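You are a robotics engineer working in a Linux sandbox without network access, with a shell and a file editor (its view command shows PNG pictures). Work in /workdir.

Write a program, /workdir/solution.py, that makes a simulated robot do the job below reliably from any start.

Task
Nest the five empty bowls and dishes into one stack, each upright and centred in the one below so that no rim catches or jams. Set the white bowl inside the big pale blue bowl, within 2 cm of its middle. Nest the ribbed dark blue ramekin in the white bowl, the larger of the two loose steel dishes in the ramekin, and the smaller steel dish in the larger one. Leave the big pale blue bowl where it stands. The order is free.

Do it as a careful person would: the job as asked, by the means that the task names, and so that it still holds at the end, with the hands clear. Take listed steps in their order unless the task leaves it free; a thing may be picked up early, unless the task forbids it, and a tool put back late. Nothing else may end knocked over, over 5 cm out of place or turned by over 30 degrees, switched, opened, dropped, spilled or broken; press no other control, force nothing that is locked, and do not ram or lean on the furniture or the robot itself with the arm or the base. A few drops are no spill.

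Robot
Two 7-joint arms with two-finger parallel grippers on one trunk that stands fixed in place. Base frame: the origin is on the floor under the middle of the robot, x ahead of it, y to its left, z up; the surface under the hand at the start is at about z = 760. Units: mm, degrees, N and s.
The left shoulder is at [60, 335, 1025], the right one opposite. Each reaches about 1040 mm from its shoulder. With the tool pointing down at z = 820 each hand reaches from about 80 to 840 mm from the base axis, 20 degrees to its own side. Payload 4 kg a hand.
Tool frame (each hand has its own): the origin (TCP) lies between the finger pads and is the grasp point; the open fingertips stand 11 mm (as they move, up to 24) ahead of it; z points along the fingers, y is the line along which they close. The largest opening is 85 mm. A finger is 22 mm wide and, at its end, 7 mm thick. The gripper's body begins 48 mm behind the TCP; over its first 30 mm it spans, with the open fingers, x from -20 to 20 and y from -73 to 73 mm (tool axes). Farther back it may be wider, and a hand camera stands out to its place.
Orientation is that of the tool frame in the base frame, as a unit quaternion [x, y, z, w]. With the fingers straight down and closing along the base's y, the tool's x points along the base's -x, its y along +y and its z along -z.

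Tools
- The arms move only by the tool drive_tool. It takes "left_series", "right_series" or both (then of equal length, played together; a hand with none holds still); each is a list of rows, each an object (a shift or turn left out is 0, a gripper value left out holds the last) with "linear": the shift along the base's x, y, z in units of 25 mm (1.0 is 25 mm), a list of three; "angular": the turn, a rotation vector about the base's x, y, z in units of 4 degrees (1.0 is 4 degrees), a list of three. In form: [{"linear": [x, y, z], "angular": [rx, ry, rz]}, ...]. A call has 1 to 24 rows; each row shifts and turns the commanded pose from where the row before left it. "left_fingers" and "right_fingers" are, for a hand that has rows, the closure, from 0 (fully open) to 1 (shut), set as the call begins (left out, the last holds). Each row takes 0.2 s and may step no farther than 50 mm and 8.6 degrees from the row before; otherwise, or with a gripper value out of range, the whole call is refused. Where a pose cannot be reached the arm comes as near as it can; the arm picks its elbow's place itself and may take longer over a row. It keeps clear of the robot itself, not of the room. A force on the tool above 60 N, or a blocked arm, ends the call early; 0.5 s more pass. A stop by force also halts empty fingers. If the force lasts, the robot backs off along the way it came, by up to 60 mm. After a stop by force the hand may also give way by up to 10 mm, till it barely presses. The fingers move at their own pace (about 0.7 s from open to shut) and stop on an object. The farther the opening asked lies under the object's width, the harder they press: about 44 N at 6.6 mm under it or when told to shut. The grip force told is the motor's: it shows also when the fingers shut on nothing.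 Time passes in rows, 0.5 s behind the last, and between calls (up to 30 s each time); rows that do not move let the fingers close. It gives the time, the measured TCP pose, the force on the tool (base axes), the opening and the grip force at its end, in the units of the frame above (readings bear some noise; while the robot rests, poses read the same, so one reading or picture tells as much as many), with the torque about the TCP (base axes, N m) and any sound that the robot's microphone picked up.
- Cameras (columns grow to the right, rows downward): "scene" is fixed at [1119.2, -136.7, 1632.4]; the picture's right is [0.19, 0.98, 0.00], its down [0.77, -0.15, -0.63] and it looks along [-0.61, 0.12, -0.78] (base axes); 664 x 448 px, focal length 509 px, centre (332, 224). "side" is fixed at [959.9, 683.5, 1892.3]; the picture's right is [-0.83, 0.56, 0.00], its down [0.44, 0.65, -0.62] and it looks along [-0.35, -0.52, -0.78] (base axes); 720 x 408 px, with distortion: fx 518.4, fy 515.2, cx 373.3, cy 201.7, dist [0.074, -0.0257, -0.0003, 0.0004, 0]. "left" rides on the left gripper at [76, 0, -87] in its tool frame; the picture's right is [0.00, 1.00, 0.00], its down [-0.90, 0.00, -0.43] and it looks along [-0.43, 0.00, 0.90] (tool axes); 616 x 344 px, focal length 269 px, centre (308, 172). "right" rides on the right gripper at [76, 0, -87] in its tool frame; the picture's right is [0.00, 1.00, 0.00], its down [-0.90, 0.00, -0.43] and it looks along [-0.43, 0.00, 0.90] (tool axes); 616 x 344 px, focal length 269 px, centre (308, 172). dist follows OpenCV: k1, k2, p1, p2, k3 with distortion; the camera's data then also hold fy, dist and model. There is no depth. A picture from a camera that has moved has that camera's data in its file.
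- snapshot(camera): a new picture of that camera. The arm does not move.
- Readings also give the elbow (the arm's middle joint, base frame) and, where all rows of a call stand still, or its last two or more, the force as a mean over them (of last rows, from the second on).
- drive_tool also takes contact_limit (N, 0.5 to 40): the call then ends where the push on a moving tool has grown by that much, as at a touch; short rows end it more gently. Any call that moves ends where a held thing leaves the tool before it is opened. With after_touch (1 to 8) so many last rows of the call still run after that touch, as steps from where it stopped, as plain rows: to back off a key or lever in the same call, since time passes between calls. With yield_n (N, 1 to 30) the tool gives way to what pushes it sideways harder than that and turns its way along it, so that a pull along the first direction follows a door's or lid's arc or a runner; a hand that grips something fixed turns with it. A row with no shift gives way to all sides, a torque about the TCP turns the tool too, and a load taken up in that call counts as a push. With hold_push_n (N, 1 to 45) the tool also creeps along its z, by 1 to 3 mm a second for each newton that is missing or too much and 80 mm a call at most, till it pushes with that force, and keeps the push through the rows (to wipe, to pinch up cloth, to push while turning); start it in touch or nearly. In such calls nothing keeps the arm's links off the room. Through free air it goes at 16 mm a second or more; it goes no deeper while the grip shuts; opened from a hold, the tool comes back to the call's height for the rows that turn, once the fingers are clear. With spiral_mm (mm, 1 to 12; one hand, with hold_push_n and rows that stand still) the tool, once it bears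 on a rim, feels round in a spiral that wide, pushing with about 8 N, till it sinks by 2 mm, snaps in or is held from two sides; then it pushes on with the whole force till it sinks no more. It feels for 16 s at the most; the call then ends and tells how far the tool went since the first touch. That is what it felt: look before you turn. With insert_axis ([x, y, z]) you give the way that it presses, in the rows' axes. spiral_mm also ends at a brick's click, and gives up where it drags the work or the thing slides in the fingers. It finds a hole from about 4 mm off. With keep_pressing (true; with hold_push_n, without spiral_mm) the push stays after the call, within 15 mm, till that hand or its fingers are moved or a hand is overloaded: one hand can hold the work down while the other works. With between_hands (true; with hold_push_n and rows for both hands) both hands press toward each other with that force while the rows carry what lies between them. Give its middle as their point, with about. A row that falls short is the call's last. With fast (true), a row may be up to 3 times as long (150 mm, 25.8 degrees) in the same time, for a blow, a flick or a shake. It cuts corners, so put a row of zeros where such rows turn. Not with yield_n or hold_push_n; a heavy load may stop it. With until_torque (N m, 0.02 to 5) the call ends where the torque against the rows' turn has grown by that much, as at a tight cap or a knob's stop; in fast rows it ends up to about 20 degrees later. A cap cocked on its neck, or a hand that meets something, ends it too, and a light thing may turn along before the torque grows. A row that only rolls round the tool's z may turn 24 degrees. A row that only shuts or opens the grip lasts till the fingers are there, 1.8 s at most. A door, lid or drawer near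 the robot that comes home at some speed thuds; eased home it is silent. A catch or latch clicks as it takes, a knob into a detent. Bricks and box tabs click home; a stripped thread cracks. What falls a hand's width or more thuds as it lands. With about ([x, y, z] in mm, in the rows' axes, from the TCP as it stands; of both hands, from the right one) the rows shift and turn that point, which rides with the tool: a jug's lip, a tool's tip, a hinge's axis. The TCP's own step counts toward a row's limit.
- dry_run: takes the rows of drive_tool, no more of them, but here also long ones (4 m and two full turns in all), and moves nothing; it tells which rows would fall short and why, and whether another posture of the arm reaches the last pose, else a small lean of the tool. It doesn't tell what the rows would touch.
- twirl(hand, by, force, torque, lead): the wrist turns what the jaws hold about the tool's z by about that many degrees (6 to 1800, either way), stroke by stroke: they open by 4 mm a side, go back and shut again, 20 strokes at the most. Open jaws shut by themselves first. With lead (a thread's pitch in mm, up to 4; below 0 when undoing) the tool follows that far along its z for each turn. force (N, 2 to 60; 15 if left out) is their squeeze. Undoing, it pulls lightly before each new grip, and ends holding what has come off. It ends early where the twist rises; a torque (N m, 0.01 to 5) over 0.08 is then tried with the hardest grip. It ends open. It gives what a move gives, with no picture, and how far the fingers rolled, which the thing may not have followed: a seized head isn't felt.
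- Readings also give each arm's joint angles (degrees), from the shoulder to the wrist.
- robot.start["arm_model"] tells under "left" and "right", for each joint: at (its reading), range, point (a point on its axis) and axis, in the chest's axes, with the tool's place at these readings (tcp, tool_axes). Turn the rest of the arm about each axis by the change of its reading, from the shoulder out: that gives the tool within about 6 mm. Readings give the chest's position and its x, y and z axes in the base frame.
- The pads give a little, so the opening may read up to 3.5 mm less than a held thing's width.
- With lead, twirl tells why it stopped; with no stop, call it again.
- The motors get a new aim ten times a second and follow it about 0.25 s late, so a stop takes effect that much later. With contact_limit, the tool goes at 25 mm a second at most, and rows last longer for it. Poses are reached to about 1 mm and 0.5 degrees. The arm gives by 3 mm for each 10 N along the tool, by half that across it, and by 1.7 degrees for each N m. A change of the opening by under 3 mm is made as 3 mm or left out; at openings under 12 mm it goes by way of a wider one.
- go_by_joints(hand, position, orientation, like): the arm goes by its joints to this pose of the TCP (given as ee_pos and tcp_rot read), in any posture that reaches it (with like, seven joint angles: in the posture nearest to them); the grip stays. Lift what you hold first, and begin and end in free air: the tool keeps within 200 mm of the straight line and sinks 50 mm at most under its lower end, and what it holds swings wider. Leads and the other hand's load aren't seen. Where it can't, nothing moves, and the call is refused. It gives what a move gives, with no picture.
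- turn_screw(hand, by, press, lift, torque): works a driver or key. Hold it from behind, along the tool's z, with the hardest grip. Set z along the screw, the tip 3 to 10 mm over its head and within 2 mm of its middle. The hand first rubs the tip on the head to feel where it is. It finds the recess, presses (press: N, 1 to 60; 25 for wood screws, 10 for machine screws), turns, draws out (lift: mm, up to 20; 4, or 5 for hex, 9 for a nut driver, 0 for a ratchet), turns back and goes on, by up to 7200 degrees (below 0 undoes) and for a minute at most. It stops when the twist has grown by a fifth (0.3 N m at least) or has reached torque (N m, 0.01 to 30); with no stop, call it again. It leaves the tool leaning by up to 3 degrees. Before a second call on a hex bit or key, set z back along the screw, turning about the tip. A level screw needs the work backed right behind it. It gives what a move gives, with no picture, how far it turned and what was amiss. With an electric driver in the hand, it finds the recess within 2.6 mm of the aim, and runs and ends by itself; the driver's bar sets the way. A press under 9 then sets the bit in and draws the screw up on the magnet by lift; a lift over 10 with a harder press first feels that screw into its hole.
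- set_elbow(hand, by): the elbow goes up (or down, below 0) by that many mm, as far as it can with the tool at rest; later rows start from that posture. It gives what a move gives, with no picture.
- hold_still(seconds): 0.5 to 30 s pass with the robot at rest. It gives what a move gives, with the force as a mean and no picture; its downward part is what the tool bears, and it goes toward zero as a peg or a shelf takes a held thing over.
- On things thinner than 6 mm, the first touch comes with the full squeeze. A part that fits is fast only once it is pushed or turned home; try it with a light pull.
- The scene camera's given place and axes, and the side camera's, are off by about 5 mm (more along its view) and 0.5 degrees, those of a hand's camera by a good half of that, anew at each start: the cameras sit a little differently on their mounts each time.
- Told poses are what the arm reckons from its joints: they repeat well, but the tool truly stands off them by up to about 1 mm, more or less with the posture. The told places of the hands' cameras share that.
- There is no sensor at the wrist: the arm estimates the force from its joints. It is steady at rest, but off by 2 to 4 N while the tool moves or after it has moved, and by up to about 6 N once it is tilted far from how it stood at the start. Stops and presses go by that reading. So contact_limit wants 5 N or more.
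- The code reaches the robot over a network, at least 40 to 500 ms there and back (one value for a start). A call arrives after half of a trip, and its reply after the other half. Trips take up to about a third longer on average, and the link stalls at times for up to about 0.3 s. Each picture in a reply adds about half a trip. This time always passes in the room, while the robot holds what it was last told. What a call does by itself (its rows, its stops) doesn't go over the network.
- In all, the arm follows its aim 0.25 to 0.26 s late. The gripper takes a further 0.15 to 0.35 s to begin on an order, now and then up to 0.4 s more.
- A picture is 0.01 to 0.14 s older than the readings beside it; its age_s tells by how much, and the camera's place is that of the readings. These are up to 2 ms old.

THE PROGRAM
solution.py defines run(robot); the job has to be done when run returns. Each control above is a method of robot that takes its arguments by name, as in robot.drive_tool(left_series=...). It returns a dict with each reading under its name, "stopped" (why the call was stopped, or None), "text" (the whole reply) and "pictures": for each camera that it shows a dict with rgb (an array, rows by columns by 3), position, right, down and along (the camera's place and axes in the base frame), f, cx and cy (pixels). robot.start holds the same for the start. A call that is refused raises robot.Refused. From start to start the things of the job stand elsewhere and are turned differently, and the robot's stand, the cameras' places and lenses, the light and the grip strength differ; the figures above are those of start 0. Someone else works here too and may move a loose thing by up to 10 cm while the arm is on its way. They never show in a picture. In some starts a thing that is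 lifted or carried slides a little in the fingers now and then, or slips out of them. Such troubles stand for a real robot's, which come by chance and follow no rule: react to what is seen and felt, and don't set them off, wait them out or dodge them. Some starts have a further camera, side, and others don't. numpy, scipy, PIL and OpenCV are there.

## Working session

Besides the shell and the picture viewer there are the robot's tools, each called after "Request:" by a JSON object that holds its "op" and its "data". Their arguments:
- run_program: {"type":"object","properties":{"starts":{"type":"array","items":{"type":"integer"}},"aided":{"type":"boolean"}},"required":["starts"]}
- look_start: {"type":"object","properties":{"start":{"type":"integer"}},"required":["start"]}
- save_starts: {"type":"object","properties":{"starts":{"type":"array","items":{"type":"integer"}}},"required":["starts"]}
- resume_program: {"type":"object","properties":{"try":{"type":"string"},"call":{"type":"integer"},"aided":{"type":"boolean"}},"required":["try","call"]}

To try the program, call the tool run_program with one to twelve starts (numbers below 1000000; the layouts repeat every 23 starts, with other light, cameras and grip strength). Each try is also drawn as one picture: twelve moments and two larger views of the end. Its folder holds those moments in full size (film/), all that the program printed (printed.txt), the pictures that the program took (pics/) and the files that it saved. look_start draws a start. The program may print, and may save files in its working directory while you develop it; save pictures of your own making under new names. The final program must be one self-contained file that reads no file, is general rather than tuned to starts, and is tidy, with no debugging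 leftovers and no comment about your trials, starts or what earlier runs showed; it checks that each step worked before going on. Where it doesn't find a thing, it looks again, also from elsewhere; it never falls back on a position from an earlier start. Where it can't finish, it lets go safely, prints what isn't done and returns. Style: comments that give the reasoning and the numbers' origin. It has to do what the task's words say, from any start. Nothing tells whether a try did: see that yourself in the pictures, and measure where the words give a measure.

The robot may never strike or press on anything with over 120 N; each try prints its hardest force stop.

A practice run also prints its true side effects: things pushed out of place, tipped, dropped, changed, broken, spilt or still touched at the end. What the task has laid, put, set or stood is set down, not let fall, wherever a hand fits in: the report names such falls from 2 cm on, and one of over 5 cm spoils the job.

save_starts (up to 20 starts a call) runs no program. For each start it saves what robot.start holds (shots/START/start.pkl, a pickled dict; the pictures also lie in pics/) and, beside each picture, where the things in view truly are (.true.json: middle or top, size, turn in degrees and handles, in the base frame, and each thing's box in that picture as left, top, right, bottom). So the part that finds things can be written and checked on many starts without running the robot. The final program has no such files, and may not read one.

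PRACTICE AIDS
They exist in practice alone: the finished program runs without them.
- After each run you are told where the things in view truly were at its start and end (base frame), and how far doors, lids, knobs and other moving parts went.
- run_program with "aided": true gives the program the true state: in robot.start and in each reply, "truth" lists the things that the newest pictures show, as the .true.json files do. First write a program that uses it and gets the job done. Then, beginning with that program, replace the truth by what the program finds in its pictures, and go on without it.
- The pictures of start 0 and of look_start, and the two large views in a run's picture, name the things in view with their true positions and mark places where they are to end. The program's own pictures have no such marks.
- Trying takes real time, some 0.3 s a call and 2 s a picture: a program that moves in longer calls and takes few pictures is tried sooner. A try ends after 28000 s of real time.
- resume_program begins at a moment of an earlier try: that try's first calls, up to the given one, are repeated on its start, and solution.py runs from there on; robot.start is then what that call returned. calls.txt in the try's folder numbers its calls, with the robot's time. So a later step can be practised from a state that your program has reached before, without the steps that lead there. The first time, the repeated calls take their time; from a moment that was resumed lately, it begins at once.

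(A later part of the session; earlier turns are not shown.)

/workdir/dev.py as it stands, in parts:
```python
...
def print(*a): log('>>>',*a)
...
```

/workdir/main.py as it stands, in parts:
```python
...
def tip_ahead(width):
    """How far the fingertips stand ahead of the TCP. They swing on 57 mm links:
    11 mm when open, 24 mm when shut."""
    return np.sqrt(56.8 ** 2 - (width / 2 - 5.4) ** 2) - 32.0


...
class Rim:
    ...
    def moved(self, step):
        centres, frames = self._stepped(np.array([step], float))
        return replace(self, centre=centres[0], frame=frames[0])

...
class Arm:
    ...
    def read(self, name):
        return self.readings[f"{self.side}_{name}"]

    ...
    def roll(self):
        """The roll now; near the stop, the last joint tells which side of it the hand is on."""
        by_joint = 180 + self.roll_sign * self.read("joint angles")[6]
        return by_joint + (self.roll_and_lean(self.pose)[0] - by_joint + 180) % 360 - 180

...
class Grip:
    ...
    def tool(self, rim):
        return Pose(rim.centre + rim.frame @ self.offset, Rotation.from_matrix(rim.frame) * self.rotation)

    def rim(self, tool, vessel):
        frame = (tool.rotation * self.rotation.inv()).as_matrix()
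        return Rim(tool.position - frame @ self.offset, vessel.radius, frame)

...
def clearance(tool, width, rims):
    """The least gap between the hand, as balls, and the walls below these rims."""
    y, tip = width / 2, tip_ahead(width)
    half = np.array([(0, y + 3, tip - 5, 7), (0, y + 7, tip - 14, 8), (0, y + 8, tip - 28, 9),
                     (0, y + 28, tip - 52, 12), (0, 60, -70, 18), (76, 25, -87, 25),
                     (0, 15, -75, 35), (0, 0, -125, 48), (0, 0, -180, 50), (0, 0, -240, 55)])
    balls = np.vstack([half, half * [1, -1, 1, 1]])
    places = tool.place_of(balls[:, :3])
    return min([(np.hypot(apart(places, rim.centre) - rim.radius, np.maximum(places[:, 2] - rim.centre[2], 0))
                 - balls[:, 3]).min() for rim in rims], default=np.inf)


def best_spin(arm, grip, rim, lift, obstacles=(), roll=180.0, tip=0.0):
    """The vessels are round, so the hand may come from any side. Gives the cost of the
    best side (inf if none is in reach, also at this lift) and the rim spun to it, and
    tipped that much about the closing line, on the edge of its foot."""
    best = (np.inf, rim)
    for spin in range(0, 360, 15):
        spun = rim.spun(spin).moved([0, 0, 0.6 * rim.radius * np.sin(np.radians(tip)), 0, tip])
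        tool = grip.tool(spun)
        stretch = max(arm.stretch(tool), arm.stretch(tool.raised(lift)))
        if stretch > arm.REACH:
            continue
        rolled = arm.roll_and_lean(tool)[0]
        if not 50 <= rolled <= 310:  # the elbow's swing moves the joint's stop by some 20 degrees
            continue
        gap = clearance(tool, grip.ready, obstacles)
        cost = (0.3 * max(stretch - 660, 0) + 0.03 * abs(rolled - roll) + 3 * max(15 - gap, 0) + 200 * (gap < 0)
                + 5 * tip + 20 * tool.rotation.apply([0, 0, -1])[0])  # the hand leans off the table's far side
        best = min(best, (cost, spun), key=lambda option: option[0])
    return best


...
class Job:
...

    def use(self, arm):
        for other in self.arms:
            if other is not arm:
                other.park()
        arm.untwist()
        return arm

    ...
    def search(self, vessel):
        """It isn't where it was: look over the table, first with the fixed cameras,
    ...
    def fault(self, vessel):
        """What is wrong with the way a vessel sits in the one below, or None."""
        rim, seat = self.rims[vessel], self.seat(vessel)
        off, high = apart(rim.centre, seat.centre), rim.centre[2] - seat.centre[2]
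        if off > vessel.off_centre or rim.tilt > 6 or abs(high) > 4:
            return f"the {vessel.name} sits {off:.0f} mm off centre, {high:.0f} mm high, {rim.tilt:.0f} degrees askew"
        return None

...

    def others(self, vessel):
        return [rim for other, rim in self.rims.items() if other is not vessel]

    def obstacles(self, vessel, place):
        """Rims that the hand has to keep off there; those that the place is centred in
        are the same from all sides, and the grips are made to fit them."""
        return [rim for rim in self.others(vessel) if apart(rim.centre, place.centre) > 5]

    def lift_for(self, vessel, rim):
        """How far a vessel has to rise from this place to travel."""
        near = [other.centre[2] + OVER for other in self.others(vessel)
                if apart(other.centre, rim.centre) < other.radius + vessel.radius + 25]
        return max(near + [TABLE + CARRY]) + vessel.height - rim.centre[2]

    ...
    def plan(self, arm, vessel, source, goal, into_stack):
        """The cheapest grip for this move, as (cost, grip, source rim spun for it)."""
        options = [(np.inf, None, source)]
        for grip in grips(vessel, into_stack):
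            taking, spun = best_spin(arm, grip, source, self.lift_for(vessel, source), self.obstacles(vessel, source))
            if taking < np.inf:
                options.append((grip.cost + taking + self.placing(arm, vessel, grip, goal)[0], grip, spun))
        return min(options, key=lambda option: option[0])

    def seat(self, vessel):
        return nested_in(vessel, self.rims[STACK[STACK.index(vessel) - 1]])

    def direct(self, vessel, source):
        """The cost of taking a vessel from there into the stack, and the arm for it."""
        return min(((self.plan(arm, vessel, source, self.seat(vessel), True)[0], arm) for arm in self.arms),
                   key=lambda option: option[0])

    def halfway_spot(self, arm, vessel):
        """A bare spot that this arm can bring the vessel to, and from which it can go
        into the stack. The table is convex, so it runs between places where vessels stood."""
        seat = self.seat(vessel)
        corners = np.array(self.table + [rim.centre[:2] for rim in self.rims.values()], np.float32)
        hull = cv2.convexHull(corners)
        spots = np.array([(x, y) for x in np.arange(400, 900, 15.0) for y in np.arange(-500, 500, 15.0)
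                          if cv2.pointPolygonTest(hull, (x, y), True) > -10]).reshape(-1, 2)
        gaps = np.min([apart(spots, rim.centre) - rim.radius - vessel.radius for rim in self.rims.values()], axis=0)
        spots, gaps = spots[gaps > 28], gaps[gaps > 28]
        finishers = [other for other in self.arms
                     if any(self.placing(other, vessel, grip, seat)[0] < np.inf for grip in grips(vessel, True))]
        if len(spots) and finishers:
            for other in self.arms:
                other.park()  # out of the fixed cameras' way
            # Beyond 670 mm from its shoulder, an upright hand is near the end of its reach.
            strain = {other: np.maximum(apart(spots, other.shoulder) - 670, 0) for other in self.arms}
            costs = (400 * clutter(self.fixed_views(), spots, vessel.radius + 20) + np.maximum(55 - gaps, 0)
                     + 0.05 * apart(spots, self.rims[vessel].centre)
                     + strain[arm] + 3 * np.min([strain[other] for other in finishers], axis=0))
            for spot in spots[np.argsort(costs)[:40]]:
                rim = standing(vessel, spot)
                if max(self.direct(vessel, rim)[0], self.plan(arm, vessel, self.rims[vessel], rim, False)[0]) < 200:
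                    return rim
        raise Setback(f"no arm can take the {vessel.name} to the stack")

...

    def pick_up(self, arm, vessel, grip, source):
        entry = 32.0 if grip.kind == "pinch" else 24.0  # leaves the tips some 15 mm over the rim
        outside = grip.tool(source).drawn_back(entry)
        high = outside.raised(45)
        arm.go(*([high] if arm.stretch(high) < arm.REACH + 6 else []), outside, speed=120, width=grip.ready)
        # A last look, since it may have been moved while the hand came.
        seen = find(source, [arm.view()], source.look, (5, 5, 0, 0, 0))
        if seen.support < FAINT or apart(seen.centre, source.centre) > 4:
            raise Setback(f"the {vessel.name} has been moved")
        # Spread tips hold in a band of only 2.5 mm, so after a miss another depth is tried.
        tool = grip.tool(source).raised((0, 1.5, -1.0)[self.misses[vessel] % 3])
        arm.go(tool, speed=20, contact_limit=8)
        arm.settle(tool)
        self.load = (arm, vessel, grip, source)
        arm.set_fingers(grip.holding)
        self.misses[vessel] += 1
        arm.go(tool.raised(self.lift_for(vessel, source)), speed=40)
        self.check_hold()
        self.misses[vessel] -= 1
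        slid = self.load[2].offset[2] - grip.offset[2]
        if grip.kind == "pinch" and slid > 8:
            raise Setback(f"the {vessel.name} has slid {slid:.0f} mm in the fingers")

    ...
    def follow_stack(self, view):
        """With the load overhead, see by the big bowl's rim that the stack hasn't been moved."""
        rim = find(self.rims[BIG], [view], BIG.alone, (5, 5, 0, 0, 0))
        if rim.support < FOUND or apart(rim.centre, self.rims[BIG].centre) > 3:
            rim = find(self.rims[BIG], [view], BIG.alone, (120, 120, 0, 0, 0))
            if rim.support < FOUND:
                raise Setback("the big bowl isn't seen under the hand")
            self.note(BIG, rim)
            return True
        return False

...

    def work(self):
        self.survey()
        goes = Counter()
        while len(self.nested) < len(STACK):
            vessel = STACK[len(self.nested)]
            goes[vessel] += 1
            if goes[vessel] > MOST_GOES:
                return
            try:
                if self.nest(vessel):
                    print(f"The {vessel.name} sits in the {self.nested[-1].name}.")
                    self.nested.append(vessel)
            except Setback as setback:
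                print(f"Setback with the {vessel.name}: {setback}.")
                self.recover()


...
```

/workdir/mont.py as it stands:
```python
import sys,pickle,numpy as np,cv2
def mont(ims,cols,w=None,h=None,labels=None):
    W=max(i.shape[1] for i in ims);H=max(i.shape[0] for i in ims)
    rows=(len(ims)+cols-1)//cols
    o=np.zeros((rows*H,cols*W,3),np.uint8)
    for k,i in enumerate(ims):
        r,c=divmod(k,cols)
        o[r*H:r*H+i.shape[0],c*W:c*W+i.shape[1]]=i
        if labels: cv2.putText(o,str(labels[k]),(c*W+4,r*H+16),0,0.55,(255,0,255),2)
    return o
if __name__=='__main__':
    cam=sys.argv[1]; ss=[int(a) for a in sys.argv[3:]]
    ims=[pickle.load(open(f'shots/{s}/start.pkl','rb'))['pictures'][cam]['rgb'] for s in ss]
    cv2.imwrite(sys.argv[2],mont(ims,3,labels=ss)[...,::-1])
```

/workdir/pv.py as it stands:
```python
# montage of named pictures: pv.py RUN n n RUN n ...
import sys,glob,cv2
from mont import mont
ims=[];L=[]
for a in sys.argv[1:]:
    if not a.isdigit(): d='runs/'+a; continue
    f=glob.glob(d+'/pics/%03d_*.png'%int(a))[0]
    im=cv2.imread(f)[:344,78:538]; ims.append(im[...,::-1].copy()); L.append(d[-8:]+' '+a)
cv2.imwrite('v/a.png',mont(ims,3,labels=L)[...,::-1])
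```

```bash
cd /workdir && python3 - <<'EOF'
s=open('main.py').read()
def rep(a,b,n=1):
    global s
    assert s.count(a)==n,(a,s.count(a))
    s=s.replace(a,b)
rep('''    y, tip = width / 2, tip_ahead(width)
    half = np.array([(0, y + 3''','''    y, tip = width / 2, tip_ahead(width)
    # (x, y, z, radius) in the tool frame: pad, finger and links, then camera, body and wrist.
    half = np.array([(0, y + 3''')
rep('''def best_spin(arm, grip, rim, lift, obstacles=(), roll=180.0, tip=0.0):
    """The vessels are round, so the hand may come from any side. Gives the cost of the
    best side (inf if none is in reach, also at this lift) and the rim spun to it, and
    tipped that much about the closing line, on the edge of its foot."""
    best = (np.inf, rim)
    for spin in range(0, 360, 15):
        spun = rim.spun(spin).moved([0, 0, 0.6 * rim.radius * np.sin(np.radians(tip)), 0, tip])
''','''BRUSHING = 200.0  # the cost of a side on which the hand may touch a vessel; above all others together


def best_spin(arm, grip, rim, lift, obstacles, roll, tip=0.0):
    """The vessels are round, so the hand may come from any side. Gives the cost of the
    best side (inf if none is in reach, also at this lift) and the rim spun to it, and
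    tipped that much about the closing line."""
    best = (np.inf, rim)
    rise = 0.6 * rim.radius * np.sin(np.radians(tip))  # tipped, it stands on the edge of its foot
    for spin in range(0, 360, 15):
        spun = rim.spun(spin).moved([0, 0, rise, 0, tip])
''')
rep('''        cost = (0.3 * max(stretch - 660, 0) + 0.03 * abs(rolled - roll) + 3 * max(15 - gap, 0) + 200 * (gap < 0)
                + 5 * tip + 20 * tool.rotation.apply([0, 0, -1])[0])  # the hand leans off the table's far side
''','''        # Room round the hand counts most, then a bent arm, then a short roll. A hand that leans
        # back toward the robot also keeps its body off the things further in on the table.
        cost = (BRUSHING * (gap < 0) + 3 * max(15 - gap, 0) + 5 * tip + 0.3 * max(stretch - 660, 0)
                + 0.03 * abs(rolled - roll) + 20 * tool.rotation.apply([0, 0, -1])[0])
''')
rep('''            taking, spun = best_spin(arm, grip, source, self.lift_for(vessel, source), self.obstacles(vessel, source))
''','''            taking, spun = best_spin(arm, grip, source, self.lift_for(vessel, source),
                                     self.obstacles(vessel, source), 180.0)
''')
rep('''                if max(self.direct(vessel, rim)[0], self.plan(arm, vessel, self.rims[vessel], rim, False)[0]) < 200:
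''','''                fetching = self.plan(arm, vessel, self.rims[vessel], rim, False)[0]
                if max(fetching, self.direct(vessel, rim)[0]) < BRUSHING:
''')
rep('''        """What is wrong with the way a vessel sits in the one below, or None."""''',
'''        """What is wrong with the way a vessel sits in the one below, or None. The pictures
        tell its height to 2 mm; caught on a rim, it is higher or askew by far more."""''')
rep('''    def use(self, arm):
''','''    def use(self, arm):
        """Ready this arm; the other would be in its way."""
''')
rep('''    def others(self, vessel):''','''    def others(self, vessel):''')
rep('''    def pick_up(self, arm, vessel, grip, source):
''','''    def pick_up(self, arm, vessel, grip, source):
        """Grip the vessel, lift it to travelling height and see that it came along."""
''')
rep('''    def work(self):
''','''    def work(self):
        """Nest the vessels one by one, each only once the one below is seen to sit well."""
''')
rep('''    def seat(self, vessel):
''','''    def seat(self, vessel):
        """Where the vessel's rim belongs in the stack."""
''')
rep('''        """With the load overhead, see by the big bowl's rim that the stack hasn't been moved."""''',
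'''        """With the load overhead, see by the big bowl's rim whether the stack has been moved."""''')
rep('''; above all others together''','''; it outweighs the rest''')
open('main.py','w').write(s)
EOF
awk 'length>120' main.py; python3 - <<'EOF'
import ast,re
src=open('/workdir/main.py').read(); t=ast.parse(src)
names=[n.name for n in ast.walk(t) if isinstance(n,(ast.FunctionDef,ast.ClassDef))]
names+=[a.asname or a.name for n in ast.walk(t) if isinstance(n,(ast.Import,ast.ImportFrom)) for a in n.names]
names+=[x.id for n in ast.walk(t) if isinstance(n,ast.Assign) for x in n.targets if isinstance(x,ast.Name) and x.id.isupper()]
print('used once:',[n for n in names if len(re.findall(r'\b'+n+r'\b',src))<2])
print('suspect:',[l for l in src.splitlines() if re.search(r'open\(|truth|pickle|trial|earlier run|layout|start \d|TODO|debug',l)])
EOF
timeout 300 python3 mc.py 3 40; cp main.py clean_v6.py; cp main.py solution.py; wc -l solution.py
```

```text
used once: ['run']
suspect: []
Counter({'ok': 40, 'relay larger steel dish': 14, 'relay smaller steel dish': 4})
1060 solution.py
```

Request:
{"op": "run_program", "data": {"starts": [2300,2301,2302,2303,2304,2305,2306,2307,2308,2309,2310,2311]}}

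```text
start 2300: the program ran to its end; ended at 358 s after 194 calls; force stops 0; side effects: none; picture: runs/021_start2300/film.png
truly, at the start (base frame, mm): rice bowl middle [545.0, 153.0, 783.0], turned -11.0 degrees; wash bowl top [573.0, -69.0, 767.0], turned 153.0 degrees; ramekin middle [593.0, -398.0, 783.0], turned -64.0 degrees; weighing dish middle [684.0, 335.0, 771.0], turned -124.0 degrees; small weighing dish middle [682.0, -241.0, 768.0], turned -134.0 degrees; wash bowl middle [573.0, -69.0, 788.0], turned 153.0 degrees; tester slider middle [794.0, -387.0, 777.0], slid to 0.0 (shut 0.0, open 20.0)
truly, at the end (base frame, mm): rice bowl middle [573.0, -69.0, 790.0], turned -12.0 degrees; wash bowl top [573.0, -69.0, 767.0], turned 153.0 degrees; ramekin middle [573.0, -69.0, 815.0], turned -19.0 degrees; weighing dish middle [572.0, -68.0, 811.0], turned -167.0 degrees; small weighing dish middle [571.0, -69.0, 813.0], turned -120.0 degrees
truly, parts that move: tester slider slides from 0 (shut) to 20 (open) mm: 0 at the start, 0 to 0 on the way, 0 at the end; tare key slides from 0 (shut) to 1 (open) mm: -0 at the start, -0 to -0 on the way, -0 at the end; mode key slides from 0 (shut) to 1 (open) mm: -0 at the start, -0 to -0 on the way, -0 at the end; power key slides from 0 (shut) to 1 (open) mm: -0 at the start, -0 to -0 on the way, -0 at the end; case hook turns from 0 (shut) to 70 (open) degrees: 0 at the start, 0 to 0 on the way, 0 at the end; weight case lid turns from 0 (shut) to 92 (open) degrees: -0 at the start, -0 to -0 on the way, -0 at the end; tester needle turns from -44 (shut) to 46 (open) degrees: -44 at the start, -44 to -44 on the way, -44 at the end
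The white bowl sits in the big pale blue bowl.
The ramekin sits in the white bowl.
The larger steel dish sits in the ramekin.
The smaller steel dish sits in the larger steel dish.
All five are nested.

start 2301: the program ran to its end; ended at 326 s after 188 calls; force stops 0; side effects: none; picture: runs/021_start2301/film.png
truly, at the start (base frame, mm): rice bowl middle [664.0, 110.0, 783.0], turned -166.0 degrees; wash bowl top [623.0, -52.0, 767.0], turned 84.0 degrees; ramekin middle [630.0, -434.0, 783.0], turned -22.0 degrees; weighing dish middle [643.0, 433.0, 771.0], turned 20.0 degrees; small weighing dish middle [720.0, -212.0, 768.0], turned -170.0 degrees; wash bowl middle [623.0, -52.0, 788.0], turned 84.0 degrees; tester slider middle [794.0, -387.0, 777.0], slid to 0.0 (shut 0.0, open 20.0)
truly, at the end (base frame, mm): rice bowl middle [624.0, -52.0, 790.0], turned 179.0 degrees; wash bowl top [623.0, -52.0, 767.0], turned 84.0 degrees; ramekin middle [623.0, -52.0, 816.0], turned 24.0 degrees; weighing dish middle [624.0, -52.0, 811.0], turned -26.0 degrees; small weighing dish middle [624.0, -52.0, 813.0], turned -153.0 degrees
truly, parts that move: tester slider slides from 0 (shut) to 20 (open) mm: 0 at the start, 0 to 0 on the way, 0 at the end; tare key slides from 0 (shut) to 1 (open) mm: -0 at the start, -0 to -0 on the way, -0 at the end; mode key slides from 0 (shut) to 1 (open) mm: -0 at the start, -0 to -0 on the way, -0 at the end; power key slides from 0 (shut) to 1 (open) mm: -0 at the start, -0 to -0 on the way, -0 at the end; left work table drawer slides from 0 (shut) to 661 (open) mm: 0 at the start, 0 to 0 on the way, 0 at the end; case hook turns from 0 (shut) to 70 (open) degrees: 0 at the start, 0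 to 0 on the way, 0 at the end; weight case lid turns from 0 (shut) to 92 (open) degrees: -0 at the start, -0 to -0 on the way, -0 at the end; tester needle turns from -44 (shut) to 46 (open) degrees: -44 at the start, -44 to -44 on the way, -44 at the end
The white bowl sits in the big pale blue bowl.
The ramekin sits in the white bowl.
The larger steel dish sits in the ramekin.
The smaller steel dish sits in the larger steel dish.
All five are nested.

start 2302: the program ran to its end; ended at 340 s after 190 calls; force stops 0; side effects: none; picture: runs/021_start2302/film.png
truly, at the start (base frame, mm): rice bowl middle [629.0, 165.0, 783.0], turned 23.0 degrees; wash bowl top [560.0, -24.0, 767.0], turned 176.0 degrees; ramekin middle [568.0, -421.0, 783.0], turned -12.0 degrees; weighing dish middle [726.0, 358.0, 771.0], turned 168.0 degrees; small weighing dish middle [671.0, -314.0, 768.0], turned 177.0 degrees; wash bowl middle [560.0, -24.0, 788.0], turned 176.0 degrees; tester slider middle [794.0, -387.0, 777.0], slid to 0.0 (shut 0.0, open 20.0)
truly, at the end (base frame, mm): rice bowl middle [561.0, -24.0, 790.0], turned 9.0 degrees; wash bowl top [560.0, -24.0, 767.0], turned 176.0 degrees; ramekin middle [561.0, -24.0, 816.0], turned 33.0 degrees; weighing dish middle [560.0, -24.0, 811.0], turned 139.0 degrees; small weighing dish middle [561.0, -24.0, 813.0], turned -151.0 degrees
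truly, parts that move: tester slider slides from 0 (shut) to 20 (open) mm: 0 at the start, 0 to 0 on the way, 0 at the end; tare key slides from 0 (shut) to 1 (open) mm: -0 at the start, -0 to -0 on the way, -0 at the end; mode key slides from 0 (shut) to 1 (open) mm: -0 at the start, -0 to -0 on the way, -0 at the end; power key slides from 0 (shut) to 1 (open) mm: -0 at the start, -0 to -0 on the way, -0 at the end; case hook turns from 0 (shut) to 70 (open) degrees: 0 at the start, 0 to 0 on the way, 0 at the end; weight case lid turns from 0 (shut) to 92 (open) degrees: -0 at the start, -0 to -0 on the way, -0 at the end; tester needle turns from -44 (shut) to 46 (open) degrees: -44 at the start, -44 to -44 on the way, -44 at the end
The white bowl sits in the big pale blue bowl.
The ramekin sits in the white bowl.
The larger steel dish sits in the ramekin.
The smaller steel dish sits in the larger steel dish.
All five are nested.

start 2303: the program ran to its end; ended at 318 s after 187 calls; force stops 0; side effects: none; picture: runs/021_start2303/film.png
truly, at the start (base frame, mm): rice bowl middle [593.0, 166.0, 783.0], turned -153.0 degrees; wash bowl top [650.0, 0.0, 767.0], turned -90.0 degrees; ramekin middle [700.0, -281.0, 783.0], turned 171.0 degrees; weighing dish middle [680.0, 303.0, 771.0], turned 22.0 degrees; small weighing dish middle [545.0, -145.0, 768.0], turned -71.0 degrees; wash bowl middle [650.0, 0.0, 788.0], turned -90.0 degrees
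truly, at the end (base frame, mm): rice bowl middle [650.0, 1.0, 790.0], turned -168.0 degrees; wash bowl top [650.0, 0.0, 767.0], turned -90.0 degrees; ramekin middle [650.0, 1.0, 815.0], turned -114.0 degrees; weighing dish middle [650.0, 1.0, 811.0], turned -7.0 degrees; small weighing dish middle [650.0, 1.0, 813.0], turned -87.0 degrees
truly, parts that move: tester slider slides from 0 (shut) to 20 (open) mm: 0 at the start, 0 to 0 on the way, 0 at the end; tare key slides from 0 (shut) to 1 (open) mm: -0 at the start, -0 to -0 on the way, -0 at the end; mode key slides from 0 (shut) to 1 (open) mm: -0 at the start, -0 to -0 on the way, -0 at the end; power key slides from 0 (shut) to 1 (open) mm: -0 at the start, -0 to -0 on the way, -0 at the end; left work table drawer slides from 0 (shut) to 661 (open) mm: 0 at the start, 0 to 0 on the way, 0 at the end; case hook turns from 0 (shut) to 70 (open) degrees: 0 at the start, 0 to 0 on the way, 0 at the end; weight case lid turns from 0 (shut) to 92 (open) degrees: -0 at the start, -0 to -0 on the way, -0 at the end; tester needle turns from -44 (shut) to 46 (open) degrees: -44 at the start, -44 to -44 on the way, -44 at the end
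The white bowl sits in the big pale blue bowl.
The ramekin sits in the white bowl.
The larger steel dish sits in the ramekin.
The smaller steel dish sits in the larger steel dish.
All five are nested.

start 2304: the program ran to its end; ended at 348 s after 180 calls; force stops 0; side effects: none; picture: runs/021_start2304/film.png
truly, at the start (base frame, mm): rice bowl middle [607.0, 198.0, 783.0], turned -140.0 degrees; wash bowl top [566.0, 19.0, 767.0], turned -86.0 degrees; ramekin middle [611.0, -172.0, 783.0], turned 132.0 degrees; weighing dish middle [698.0, 335.0, 771.0], turned -127.0 degrees; small weighing dish middle [682.0, -337.0, 768.0], turned 70.0 degrees; wash bowl middle [566.0, 19.0, 788.0], turned -86.0 degrees
truly, at the end (base frame, mm): rice bowl middle [566.0, 21.0, 790.0], turned -154.0 degrees; wash bowl top [566.0, 19.0, 767.0], turned -86.0 degrees; ramekin middle [566.0, 21.0, 815.0], turned 148.0 degrees; weighing dish middle [566.0, 20.0, 810.0], turned -157.0 degrees; small weighing dish middle [567.0, 20.0, 812.0], turned 99.0 degrees
truly, parts that move: tare key slides from 0 (shut) to 1 (open) mm: -0 at the start, -0 to -0 on the way, -0 at the end; mode key slides from 0 (shut) to 1 (open) mm: -0 at the start, -0 to -0 on the way, -0 at the end; power key slides from 0 (shut) to 1 (open) mm: -0 at the start, -0 to -0 on the way, -0 at the end; tester slider slides from 0 (shut) to 20 (open) mm: 0 at the start, 0 to 0 on the way, 0 at the end; left work table drawer slides from 0 (shut) to 661 (open) mm: 0 at the start, 0 to 0 on the way, 0 at the end; case hook turns from 0 (shut) to 70 (open) degrees: 0 at the start, 0 to 0 on the way, 0 at the end; weight case lid turns from 0 (shut) to 92 (open) degrees: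 -0 at the start, -0 to -0 on the way, -0 at the end; tester needle turns from -44 (shut) to 46 (open) degrees: -44 at the start, -44 to -44 on the way, -44 at the end
The white bowl sits in the big pale blue bowl.
The ramekin sits in the white bowl.
The larger steel dish sits in the ramekin.
The smaller steel dish sits in the larger steel dish.
All five are nested.

start 2305: the program ran to its end; ended at 426 s after 191 calls; force stops 0; side effects: none; picture: runs/021_start2305/film.png
truly, at the start (base frame, mm): rice bowl middle [571.0, 207.0, 783.0], turned 90.0 degrees; wash bowl top [632.0, -49.0, 767.0], turned -126.0 degrees; ramekin middle [658.0, -222.0, 783.0], turned 82.0 degrees; weighing dish middle [676.0, 386.0, 771.0], turned -103.0 degrees; small weighing dish middle [616.0, -387.0, 768.0], turned -111.0 degrees; wash bowl middle [632.0, -49.0, 788.0], turned -126.0 degrees; tester slider middle [794.0, -387.0, 777.0], slid to 0.0 (shut 0.0, open 20.0)
truly, at the end (base frame, mm): rice bowl middle [632.0, -50.0, 790.0], turned 76.0 degrees; wash bowl top [632.0, -49.0, 767.0], turned -125.0 degrees; ramekin middle [632.0, -50.0, 815.0], turned 97.0 degrees; weighing dish middle [633.0, -50.0, 811.0], turned -135.0 degrees; small weighing dish middle [633.0, -48.0, 812.0], turned -98.0 degrees
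truly, parts that move: tester slider slides from 0 (shut) to 20 (open) mm: 0 at the start, 0 to 0 on the way, 0 at the end; tare key slides from 0 (shut) to 1 (open) mm: -0 at the start, -0 to -0 on the way, -0 at the end; mode key slides from 0 (shut) to 1 (open) mm: -0 at the start, -0 to -0 on the way, -0 at the end; power key slides from 0 (shut) to 1 (open) mm: -0 at the start, -0 to -0 on the way, -0 at the end; case hook turns from 0 (shut) to 70 (open) degrees: 0 at the start, 0 to 0 on the way, 0 at the end; weight case lid turns from 0 (shut) to 92 (open) degrees: -0 at the start, -0 to -0 on the way, -0 at the end; tester needle turns from -44 (shut) to 46 (open) degrees: -44 at the start, -44 to -44 on the way, -44 at the end
The white bowl sits in the big pale blue bowl.
The ramekin sits in the white bowl.
The larger steel dish sits in the ramekin.
The smaller steel dish sits in the larger steel dish.
All five are nested.

start 2306: the program ran to its end; ended at 407 s after 212 calls; force stops 0; side effects: none; picture: runs/021_start2306/film.png
truly, at the start (base frame, mm): rice bowl middle [552.0, 338.0, 783.0], turned -144.0 degrees; wash bowl top [595.0, 117.0, 767.0], turned -128.0 degrees; ramekin middle [578.0, -402.0, 783.0], turned 138.0 degrees; weighing dish middle [732.0, 367.0, 771.0], turned 17.0 degrees; small weighing dish middle [660.0, -236.0, 768.0], turned -169.0 degrees; wash bowl middle [595.0, 117.0, 788.0], turned -128.0 degrees
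truly, at the end (base frame, mm): rice bowl middle [593.0, 114.0, 790.0], turned -160.0 degrees; wash bowl top [595.0, 117.0, 767.0], turned -128.0 degrees; ramekin middle [593.0, 114.0, 816.0], turned 123.0 degrees; weighing dish middle [592.0, 112.0, 811.0], turned -12.0 degrees; small weighing dish middle [592.0, 113.0, 813.0], turned -138.0 degrees
truly, parts that move: left work table drawer slides from 0 (shut) to 661 (open) mm: 0 at the start, 0 to 0 on the way, 0 at the end; tare key slides from 0 (shut) to 1 (open) mm: -0 at the start, -0 to -0 on the way, -0 at the end; mode key slides from 0 (shut) to 1 (open) mm: -0 at the start, -0 to -0 on the way, -0 at the end; power key slides from 0 (shut) to 1 (open) mm: -0 at the start, -0 to -0 on the way, -0 at the end; tester slider slides from 0 (shut) to 20 (open) mm: 0 at the start, 0 to 0 on the way, 0 at the end; case hook turns from 0 (shut) to 70 (open) degrees: 0 at the start, 0 to 0 on the way, 0 at the end; weight case lid turns from 0 (shut) to 92 (open) degrees: -0 at the start, -0 to -0 on the way, -0 at the end; tester needle turns from -44 (shut) to 46 (open) degrees: -44 at the start, -44 to -44 on the way, -44 at the end
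The white bowl sits in the big pale blue bowl.
Setback with the ramekin: the ramekin has been moved.
The ramekin sits in the white bowl.
The larger steel dish sits in the ramekin.
The smaller steel dish sits in the larger steel dish.
All five are nested.

start 2307: the program ran to its end; ended at 477 s after 281 calls; force stops 0; side effects: none; picture: runs/021_start2307/film.png
truly, at the start (base frame, mm): rice bowl middle [660.0, 217.0, 783.0], turned -83.0 degrees; wash bowl top [596.0, -36.0, 767.0], turned -70.0 degrees; ramekin middle [596.0, -496.0, 783.0], turned -84.0 degrees; weighing dish middle [809.0, 255.0, 771.0], turned -57.0 degrees; small weighing dish middle [720.0, -200.0, 768.0], turned -90.0 degrees; wash bowl middle [596.0, -36.0, 788.0], turned -70.0 degrees
truly, at the end (base frame, mm): rice bowl middle [596.0, -37.0, 790.0], turned -99.0 degrees; wash bowl top [596.0, -36.0, 767.0], turned -70.0 degrees; ramekin middle [596.0, -37.0, 815.0], turned -41.0 degrees; weighing dish middle [596.0, -38.0, 811.0], turned -15.0 degrees; small weighing dish middle [596.0, -38.0, 813.0], turned -74.0 degrees
truly, parts that move: tare key slides from 0 (shut) to 1 (open) mm: -0 at the start, -0 to -0 on the way, -0 at the end; mode key slides from 0 (shut) to 1 (open) mm: -0 at the start, -0 to -0 on the way, -0 at the end; power key slides from 0 (shut) to 1 (open) mm: -0 at the start, -0 to -0 on the way, -0 at the end; tester slider slides from 0 (shut) to 20 (open) mm: 0 at the start, 0 to 0 on the way, 0 at the end; left work table drawer slides from 0 (shut) to 661 (open) mm: 0 at the start, 0 to 0 on the way, 0 at the end; case hook turns from 0 (shut) to 70 (open) degrees: 0 at the start, 0 to 0 on the way, 0 at the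 end; weight case lid turns from 0 (shut) to 92 (open) degrees: -0 at the start, -0 to -0 on the way, -0 at the end
The white bowl sits in the big pale blue bowl.
The ramekin sits in the white bowl.
Setback with the larger steel dish: stopped in row 6 (left hand): the held thing left the tool; the commanded pose is now the measured one.
Setback with the larger steel dish: the larger steel dish is out of the left arm's reach.
Setback with the larger steel dish: stopped in row 7 (left hand): the held thing left the tool; the commanded pose is now the measured one.
The larger steel dish sits in the ramekin.
The smaller steel dish sits in the larger steel dish.
All five are nested.

start 2308: the program ran to its end; ended at 354 s after 204 calls; force stops 0; side effects: none; picture: runs/021_start2308/film.png
truly, at the start (base frame, mm): rice bowl middle [572.0, 321.0, 783.0], turned -106.0 degrees; wash bowl top [534.0, -106.0, 767.0], turned 100.0 degrees; ramekin middle [489.0, -380.0, 783.0], turned -81.0 degrees; weighing dish middle [705.0, 420.0, 771.0], turned -168.0 degrees; small weighing dish middle [670.0, -200.0, 768.0], turned -90.0 degrees; wash bowl middle [534.0, -106.0, 788.0], turned 100.0 degrees; teaspoon middle [800.0, 420.0, 767.0], turned -82.0 degrees
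truly, at the end (base frame, mm): rice bowl middle [532.0, -108.0, 790.0], turned -134.0 degrees; wash bowl top [534.0, -106.0, 767.0], turned 101.0 degrees; ramekin middle [532.0, -108.0, 815.0], turned -38.0 degrees; weighing dish middle [532.0, -108.0, 811.0], turned 147.0 degrees; small weighing dish middle [532.0, -108.0, 813.0], turned -75.0 degrees; tester slider middle [744.0, -387.0, 777.0], slid to 0.0 (shut 0.0, open 20.0)
truly, parts that move: tester slider slides from 0 (shut) to 20 (open) mm: 0 at the start, 0 to 0 on the way, 0 at the end; tare key slides from 0 (shut) to 1 (open) mm: -0 at the start, -0 to -0 on the way, -0 at the end; mode key slides from 0 (shut) to 1 (open) mm: -0 at the start, -0 to -0 on the way, -0 at the end; power key slides from 0 (shut) to 1 (open) mm: -0 at the start, -0 to -0 on the way, -0 at the end; left work table drawer slides from 0 (shut) to 661 (open) mm: 0 at the start, 0 to 0 on the way, 0 at the end; case hook turns from 0 (shut) to 70 (open) degrees: 0 at the start, 0 to 0 on the way, 0 at the end; tester needle turns from -44 (shut) to 46 (open) degrees: -44 at the start, -44 to -44 on the way, -44 at the end; weight case lid turns from 0 (shut) to 92 (open) degrees: -0 at the start, -0 to -0 on the way, -0 at the end
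The white bowl sits in the big pale blue bowl.
Setback with the ramekin: the ramekin has been moved.
The ramekin sits in the white bowl.
The larger steel dish sits in the ramekin.
The smaller steel dish sits in the larger steel dish.
All five are nested.

start 2309: the program ran to its end; ended at 395 s after 216 calls; force stops 0; side effects: none; picture: runs/021_start2309/film.png
truly, at the start (base frame, mm): rice bowl middle [606.0, 117.0, 783.0], turned -73.0 degrees; wash bowl top [605.0, -115.0, 767.0], turned 89.0 degrees; ramekin middle [707.0, -265.0, 783.0], turned 166.0 degrees; weighing dish middle [575.0, 257.0, 771.0], turned 9.0 degrees; small weighing dish middle [574.0, -424.0, 768.0], turned -77.0 degrees; wash bowl middle [605.0, -115.0, 788.0], turned 89.0 degrees
truly, at the end (base frame, mm): rice bowl middle [605.0, -116.0, 790.0], turned -87.0 degrees; ramekin middle [605.0, -115.0, 816.0], turned -175.0 degrees; weighing dish middle [605.0, -116.0, 811.0], turned -21.0 degrees; small weighing dish middle [604.0, -117.0, 813.0], turned -45.0 degrees
truly, parts that move: tare key slides from 0 (shut) to 1 (open) mm: -0 at the start, -0 to -0 on the way, -0 at the end; mode key slides from 0 (shut) to 1 (open) mm: -0 at the start, -0 to -0 on the way, -0 at the end; power key slides from 0 (shut) to 1 (open) mm: -0 at the start, -0 to -0 on the way, -0 at the end; tester slider slides from 0 (shut) to 20 (open) mm: 0 at the start, 0 to 0 on the way, 0 at the end; left work table drawer slides from 0 (shut) to 661 (open) mm: 0 at the start, 0 to 0 on the way, 0 at the end; case hook turns from 0 (shut) to 70 (open) degrees: 0 at the start, 0 to 0 on the way, 0 at the end; tester needle turns from -44 (shut) to 46 (open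) degrees: -44 at the start, -44 to -44 on the way, -44 at the end
The white bowl sits in the big pale blue bowl.
The ramekin sits in the white bowl.
The larger steel dish sits in the ramekin.
The smaller steel dish sits in the larger steel dish.
All five are nested.

start 2310: the program ran to its end; ended at 327 s after 183 calls; force stops 0; side effects: none; picture: runs/021_start2310/film.png
truly, at the start (base frame, mm): rice bowl middle [610.0, 172.0, 783.0], turned 53.0 degrees; wash bowl top [563.0, -134.0, 767.0], turned -103.0 degrees; ramekin middle [630.0, -406.0, 783.0], turned -7.0 degrees; weighing dish middle [607.0, 342.0, 771.0], turned -48.0 degrees; small weighing dish middle [619.0, -287.0, 768.0], turned -2.0 degrees; wash bowl middle [563.0, -134.0, 788.0], turned -103.0 degrees; pocket scale middle [830.0, -50.0, 773.0], turned -90.0 degrees
truly, at the end (base frame, mm): rice bowl middle [562.0, -135.0, 790.0], turned 23.0 degrees; wash bowl top [563.0, -134.0, 767.0], turned -103.0 degrees; ramekin middle [561.0, -135.0, 816.0], turned 22.0 degrees; weighing dish middle [561.0, -135.0, 811.0], turned -93.0 degrees; small weighing dish middle [562.0, -136.0, 813.0], turned 15.0 degrees; tester slider middle [744.0, -387.0, 777.0], slid to 0.0 (shut 0.0, open 20.0); beaker middle [770.0, 615.0, 795.0], turned -90.0 degrees
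truly, parts that move: tester slider slides from 0 (shut) to 20 (open) mm: 0 at the start, 0 to 0 on the way, 0 at the end; tare key slides from 0 (shut) to 1 (open) mm: -0 at the start, -0 to -0 on the way, -0 at the end; mode key slides from 0 (shut) to 1 (open) mm: -0 at the start, -0 to -0 on the way, -0 at the end; right work table drawer slides from 0 (shut) to 661 (open) mm: 0 at the start, 0 to 0 on the way, 0 at the end; power key slides from 0 (shut) to 1 (open) mm: -0 at the start, -0 to -0 on the way, -0 at the end; left work table drawer slides from 0 (shut) to 661 (open) mm: 0 at the start, 0 to 0 on the way, 0 at the end; weight case lid turns from 0 (shut) to 92 (open) degrees: -0 at the start, -0 to -0 on the way, -0 at the end; tester needle turns from -44 (shut) to 46 (open) degrees: -44 at the start, -44 to -44 on the way, -44 at the end
The white bowl sits in the big pale blue bowl.
The ramekin sits in the white bowl.
The larger steel dish sits in the ramekin.
The smaller steel dish sits in the larger steel dish.
All five are nested.

start 2311: the program ran to its end; ended at 352 s after 193 calls; force stops 0; side effects: none; picture: runs/021_start2311/film.png
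truly, at the start (base frame, mm): rice bowl middle [567.0, 121.0, 783.0], turned -40.0 degrees; wash bowl top [563.0, -65.0, 767.0], turned -94.0 degrees; ramekin middle [712.0, -371.0, 783.0], turned -3.0 degrees; weighing dish middle [729.0, 233.0, 771.0], turned -159.0 degrees; small weighing dish middle [579.0, -281.0, 768.0], turned -73.0 degrees; wash bowl middle [563.0, -65.0, 788.0], turned -94.0 degrees; tester slider middle [794.0, -387.0, 777.0], slid to 0.0 (shut 0.0, open 20.0)
truly, at the end (base frame, mm): rice bowl middle [562.0, -65.0, 790.0], turned -40.0 degrees; wash bowl top [563.0, -65.0, 767.0], turned -94.0 degrees; ramekin middle [562.0, -65.0, 816.0], turned 28.0 degrees; weighing dish middle [562.0, -65.0, 811.0], turned 171.0 degrees; small weighing dish middle [561.0, -66.0, 813.0], turned -55.0 degrees
truly, parts that move: tester slider slides from 0 (shut) to 20 (open) mm: 0 at the start, 0 to 0 on the way, 0 at the end; tare key slides from 0 (shut) to 1 (open) mm: -0 at the start, -0 to -0 on the way, -0 at the end; mode key slides from 0 (shut) to 1 (open) mm: -0 at the start, -0 to -0 on the way, -0 at the end; power key slides from 0 (shut) to 1 (open) mm: -0 at the start, -0 to -0 on the way, -0 at the end; left work table drawer slides from 0 (shut) to 661 (open) mm: 0 at the start, 0 to 0 on the way, 0 at the end; case hook turns from 0 (shut) to 70 (open) degrees: 0 at the start, 0 to 0 on the way, 0 at the end; weight case lid turns from 0 (shut) to 92 (open) degrees: -0 at the start, -0 to -0 on the way, -0 at the end; right work table drawer slides from 0 (shut) to 661 (open) mm: 0 at the start, 0 to 0 on the way, 0 at the end
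The white bowl sits in the big pale blue bowl.
The ramekin sits in the white bowl.
The larger steel dish sits in the ramekin.
The smaller steel dish sits in the larger steel dish.
All five are nested.
```

```bash
cd /workdir; ls runs/021_start2307/pics/*.png | xargs -n1 basename | sed -n 36,100p | tr '\n' ' '; grep -l "across" runs/01[0-9]*/log.txt runs/020*/log.txt | while read f; do echo $f $(grep -c "check_hold across" $f) $(grep "check_hold across" $f | head -1 | cut -c12-70) $(grep -c "left the tool" $f); done
```

```text
124_left.png 126_left.png 128_scene.png 129_side.png 132_left.png 138_left.png 141_left.png 148_left.png 150_left.png 153_left.png 155_left.png 157_left.png 159_left.png 162_left.png 165_left.png 167_left.png 169_left.png 172_scene.png 173_side.png 176_left.png 183_left.png 189_left.png 191_left.png 194_left.png 196_scene.png 197_side.png 200_left.png 205_left.png 208_left.png 220_left.png 222_left.png 224_left.png 227_left.png 229_left.png 231_left.png 233_left.png 235_left.png 240_left.png 242_left.png 244_left.png 260_left.png 262_left.png 264_left.png 267_left.png 270_right.png 272_right.png 274_right.png 276_right.png 279_right.png 281_right.png 283_right.png 285_right.png 292_right.png 295_right.png 297_right.png 314_right.png 316_right.png 318_right.png 320_right.png runs/010_start15/log.txt 2 check_hold across [4.4 0.1 6.5] [-0.2 40. -0.1] 2
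runs/010_start21/log.txt 2 check_hold across [ 4.8 -0.4 6.4] [ 0.2 39.2 0.1] 0
runs/011_start21/log.txt 4 check_hold across [ 3.4 -0.4 5.4] [ 0.8 38.8 0.3] 0
runs/011_start7/log.txt 2 check_hold across [3.1 0.1 5.6] [ 0.1 30. 0. ] 0
runs/012_start21/log.txt 2 check_hold across [ 4.7 -0.7 4.4] [ 0.6 52.5 0.3] 0
runs/012_start7/log.txt 2 check_hold across [3.9 0.1 5.5] [-0.3 41.4 -0.1] 0
runs/013_start21/log.txt 2 check_hold across [ 3.7 -0.3 4.5] [ 0.6 29.9 0.2] 0
runs/013_start30/log.txt 2 check_hold across [ 1.8 -0.3 4.2] [ 0.4 22.3 0.1] 0
runs/013_start38/log.txt 3 check_hold across [1.7 0.4 4.4] [ 0.6 22.4 0.1] 0
runs/013_start44/log.txt 2 check_hold across [2.1 0.6 4.3] [-1. 29.7 -0.3] 0
runs/019_start113/log.txt 2 check_hold across [1.9 0.2 5.3] [ 0.2 29.7 0.1] 0
runs/019_start122/log.txt 2 check_hold across [ 2.1 -0.2 4.7] [ 0.4 22.3 0.1] 0
runs/020_start13/log.txt 3 check_hold across [ 0.6 0.1 10.9] [ 1. 11.4 0.1] 0
runs/020_start15/log.txt 5 check_hold across [3.1 0.1 4.2] [ 0.5 30.6 0.1] 0
```

```bash
cd /workdir && cmp main.py solution.py && wc -l solution.py && ls && python3 pv.py 021_start2307 132 138 141 176 183 200 205 208
```

```text
1060 solution.py
clean_v4.py
clean_v5.py
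clean_v6.py
dev.py
e1.py
e2.py
e3.py
e4.py
e5.py
e6.py
ends.py
inj.py
lib0.py
log.txt
main.py
main_v1.py
main_v2.py
main_v3.py
main_v4.py
main_v5_pre.py
mc.py
mc1.txt
mc2.txt
mont.py
o1
o2
ov.py
pics
prof.py
pv.py
rl.py
runs
short.py
shots
sm.py
sm.sh
solution.py
sp.py
start0
t1.py
t2.py
t3.py
t4.py
t5.py
t6.py
t7.py
t8.py
t9.py
tab.py
tab2.py
tr.py
v
vis.py
```

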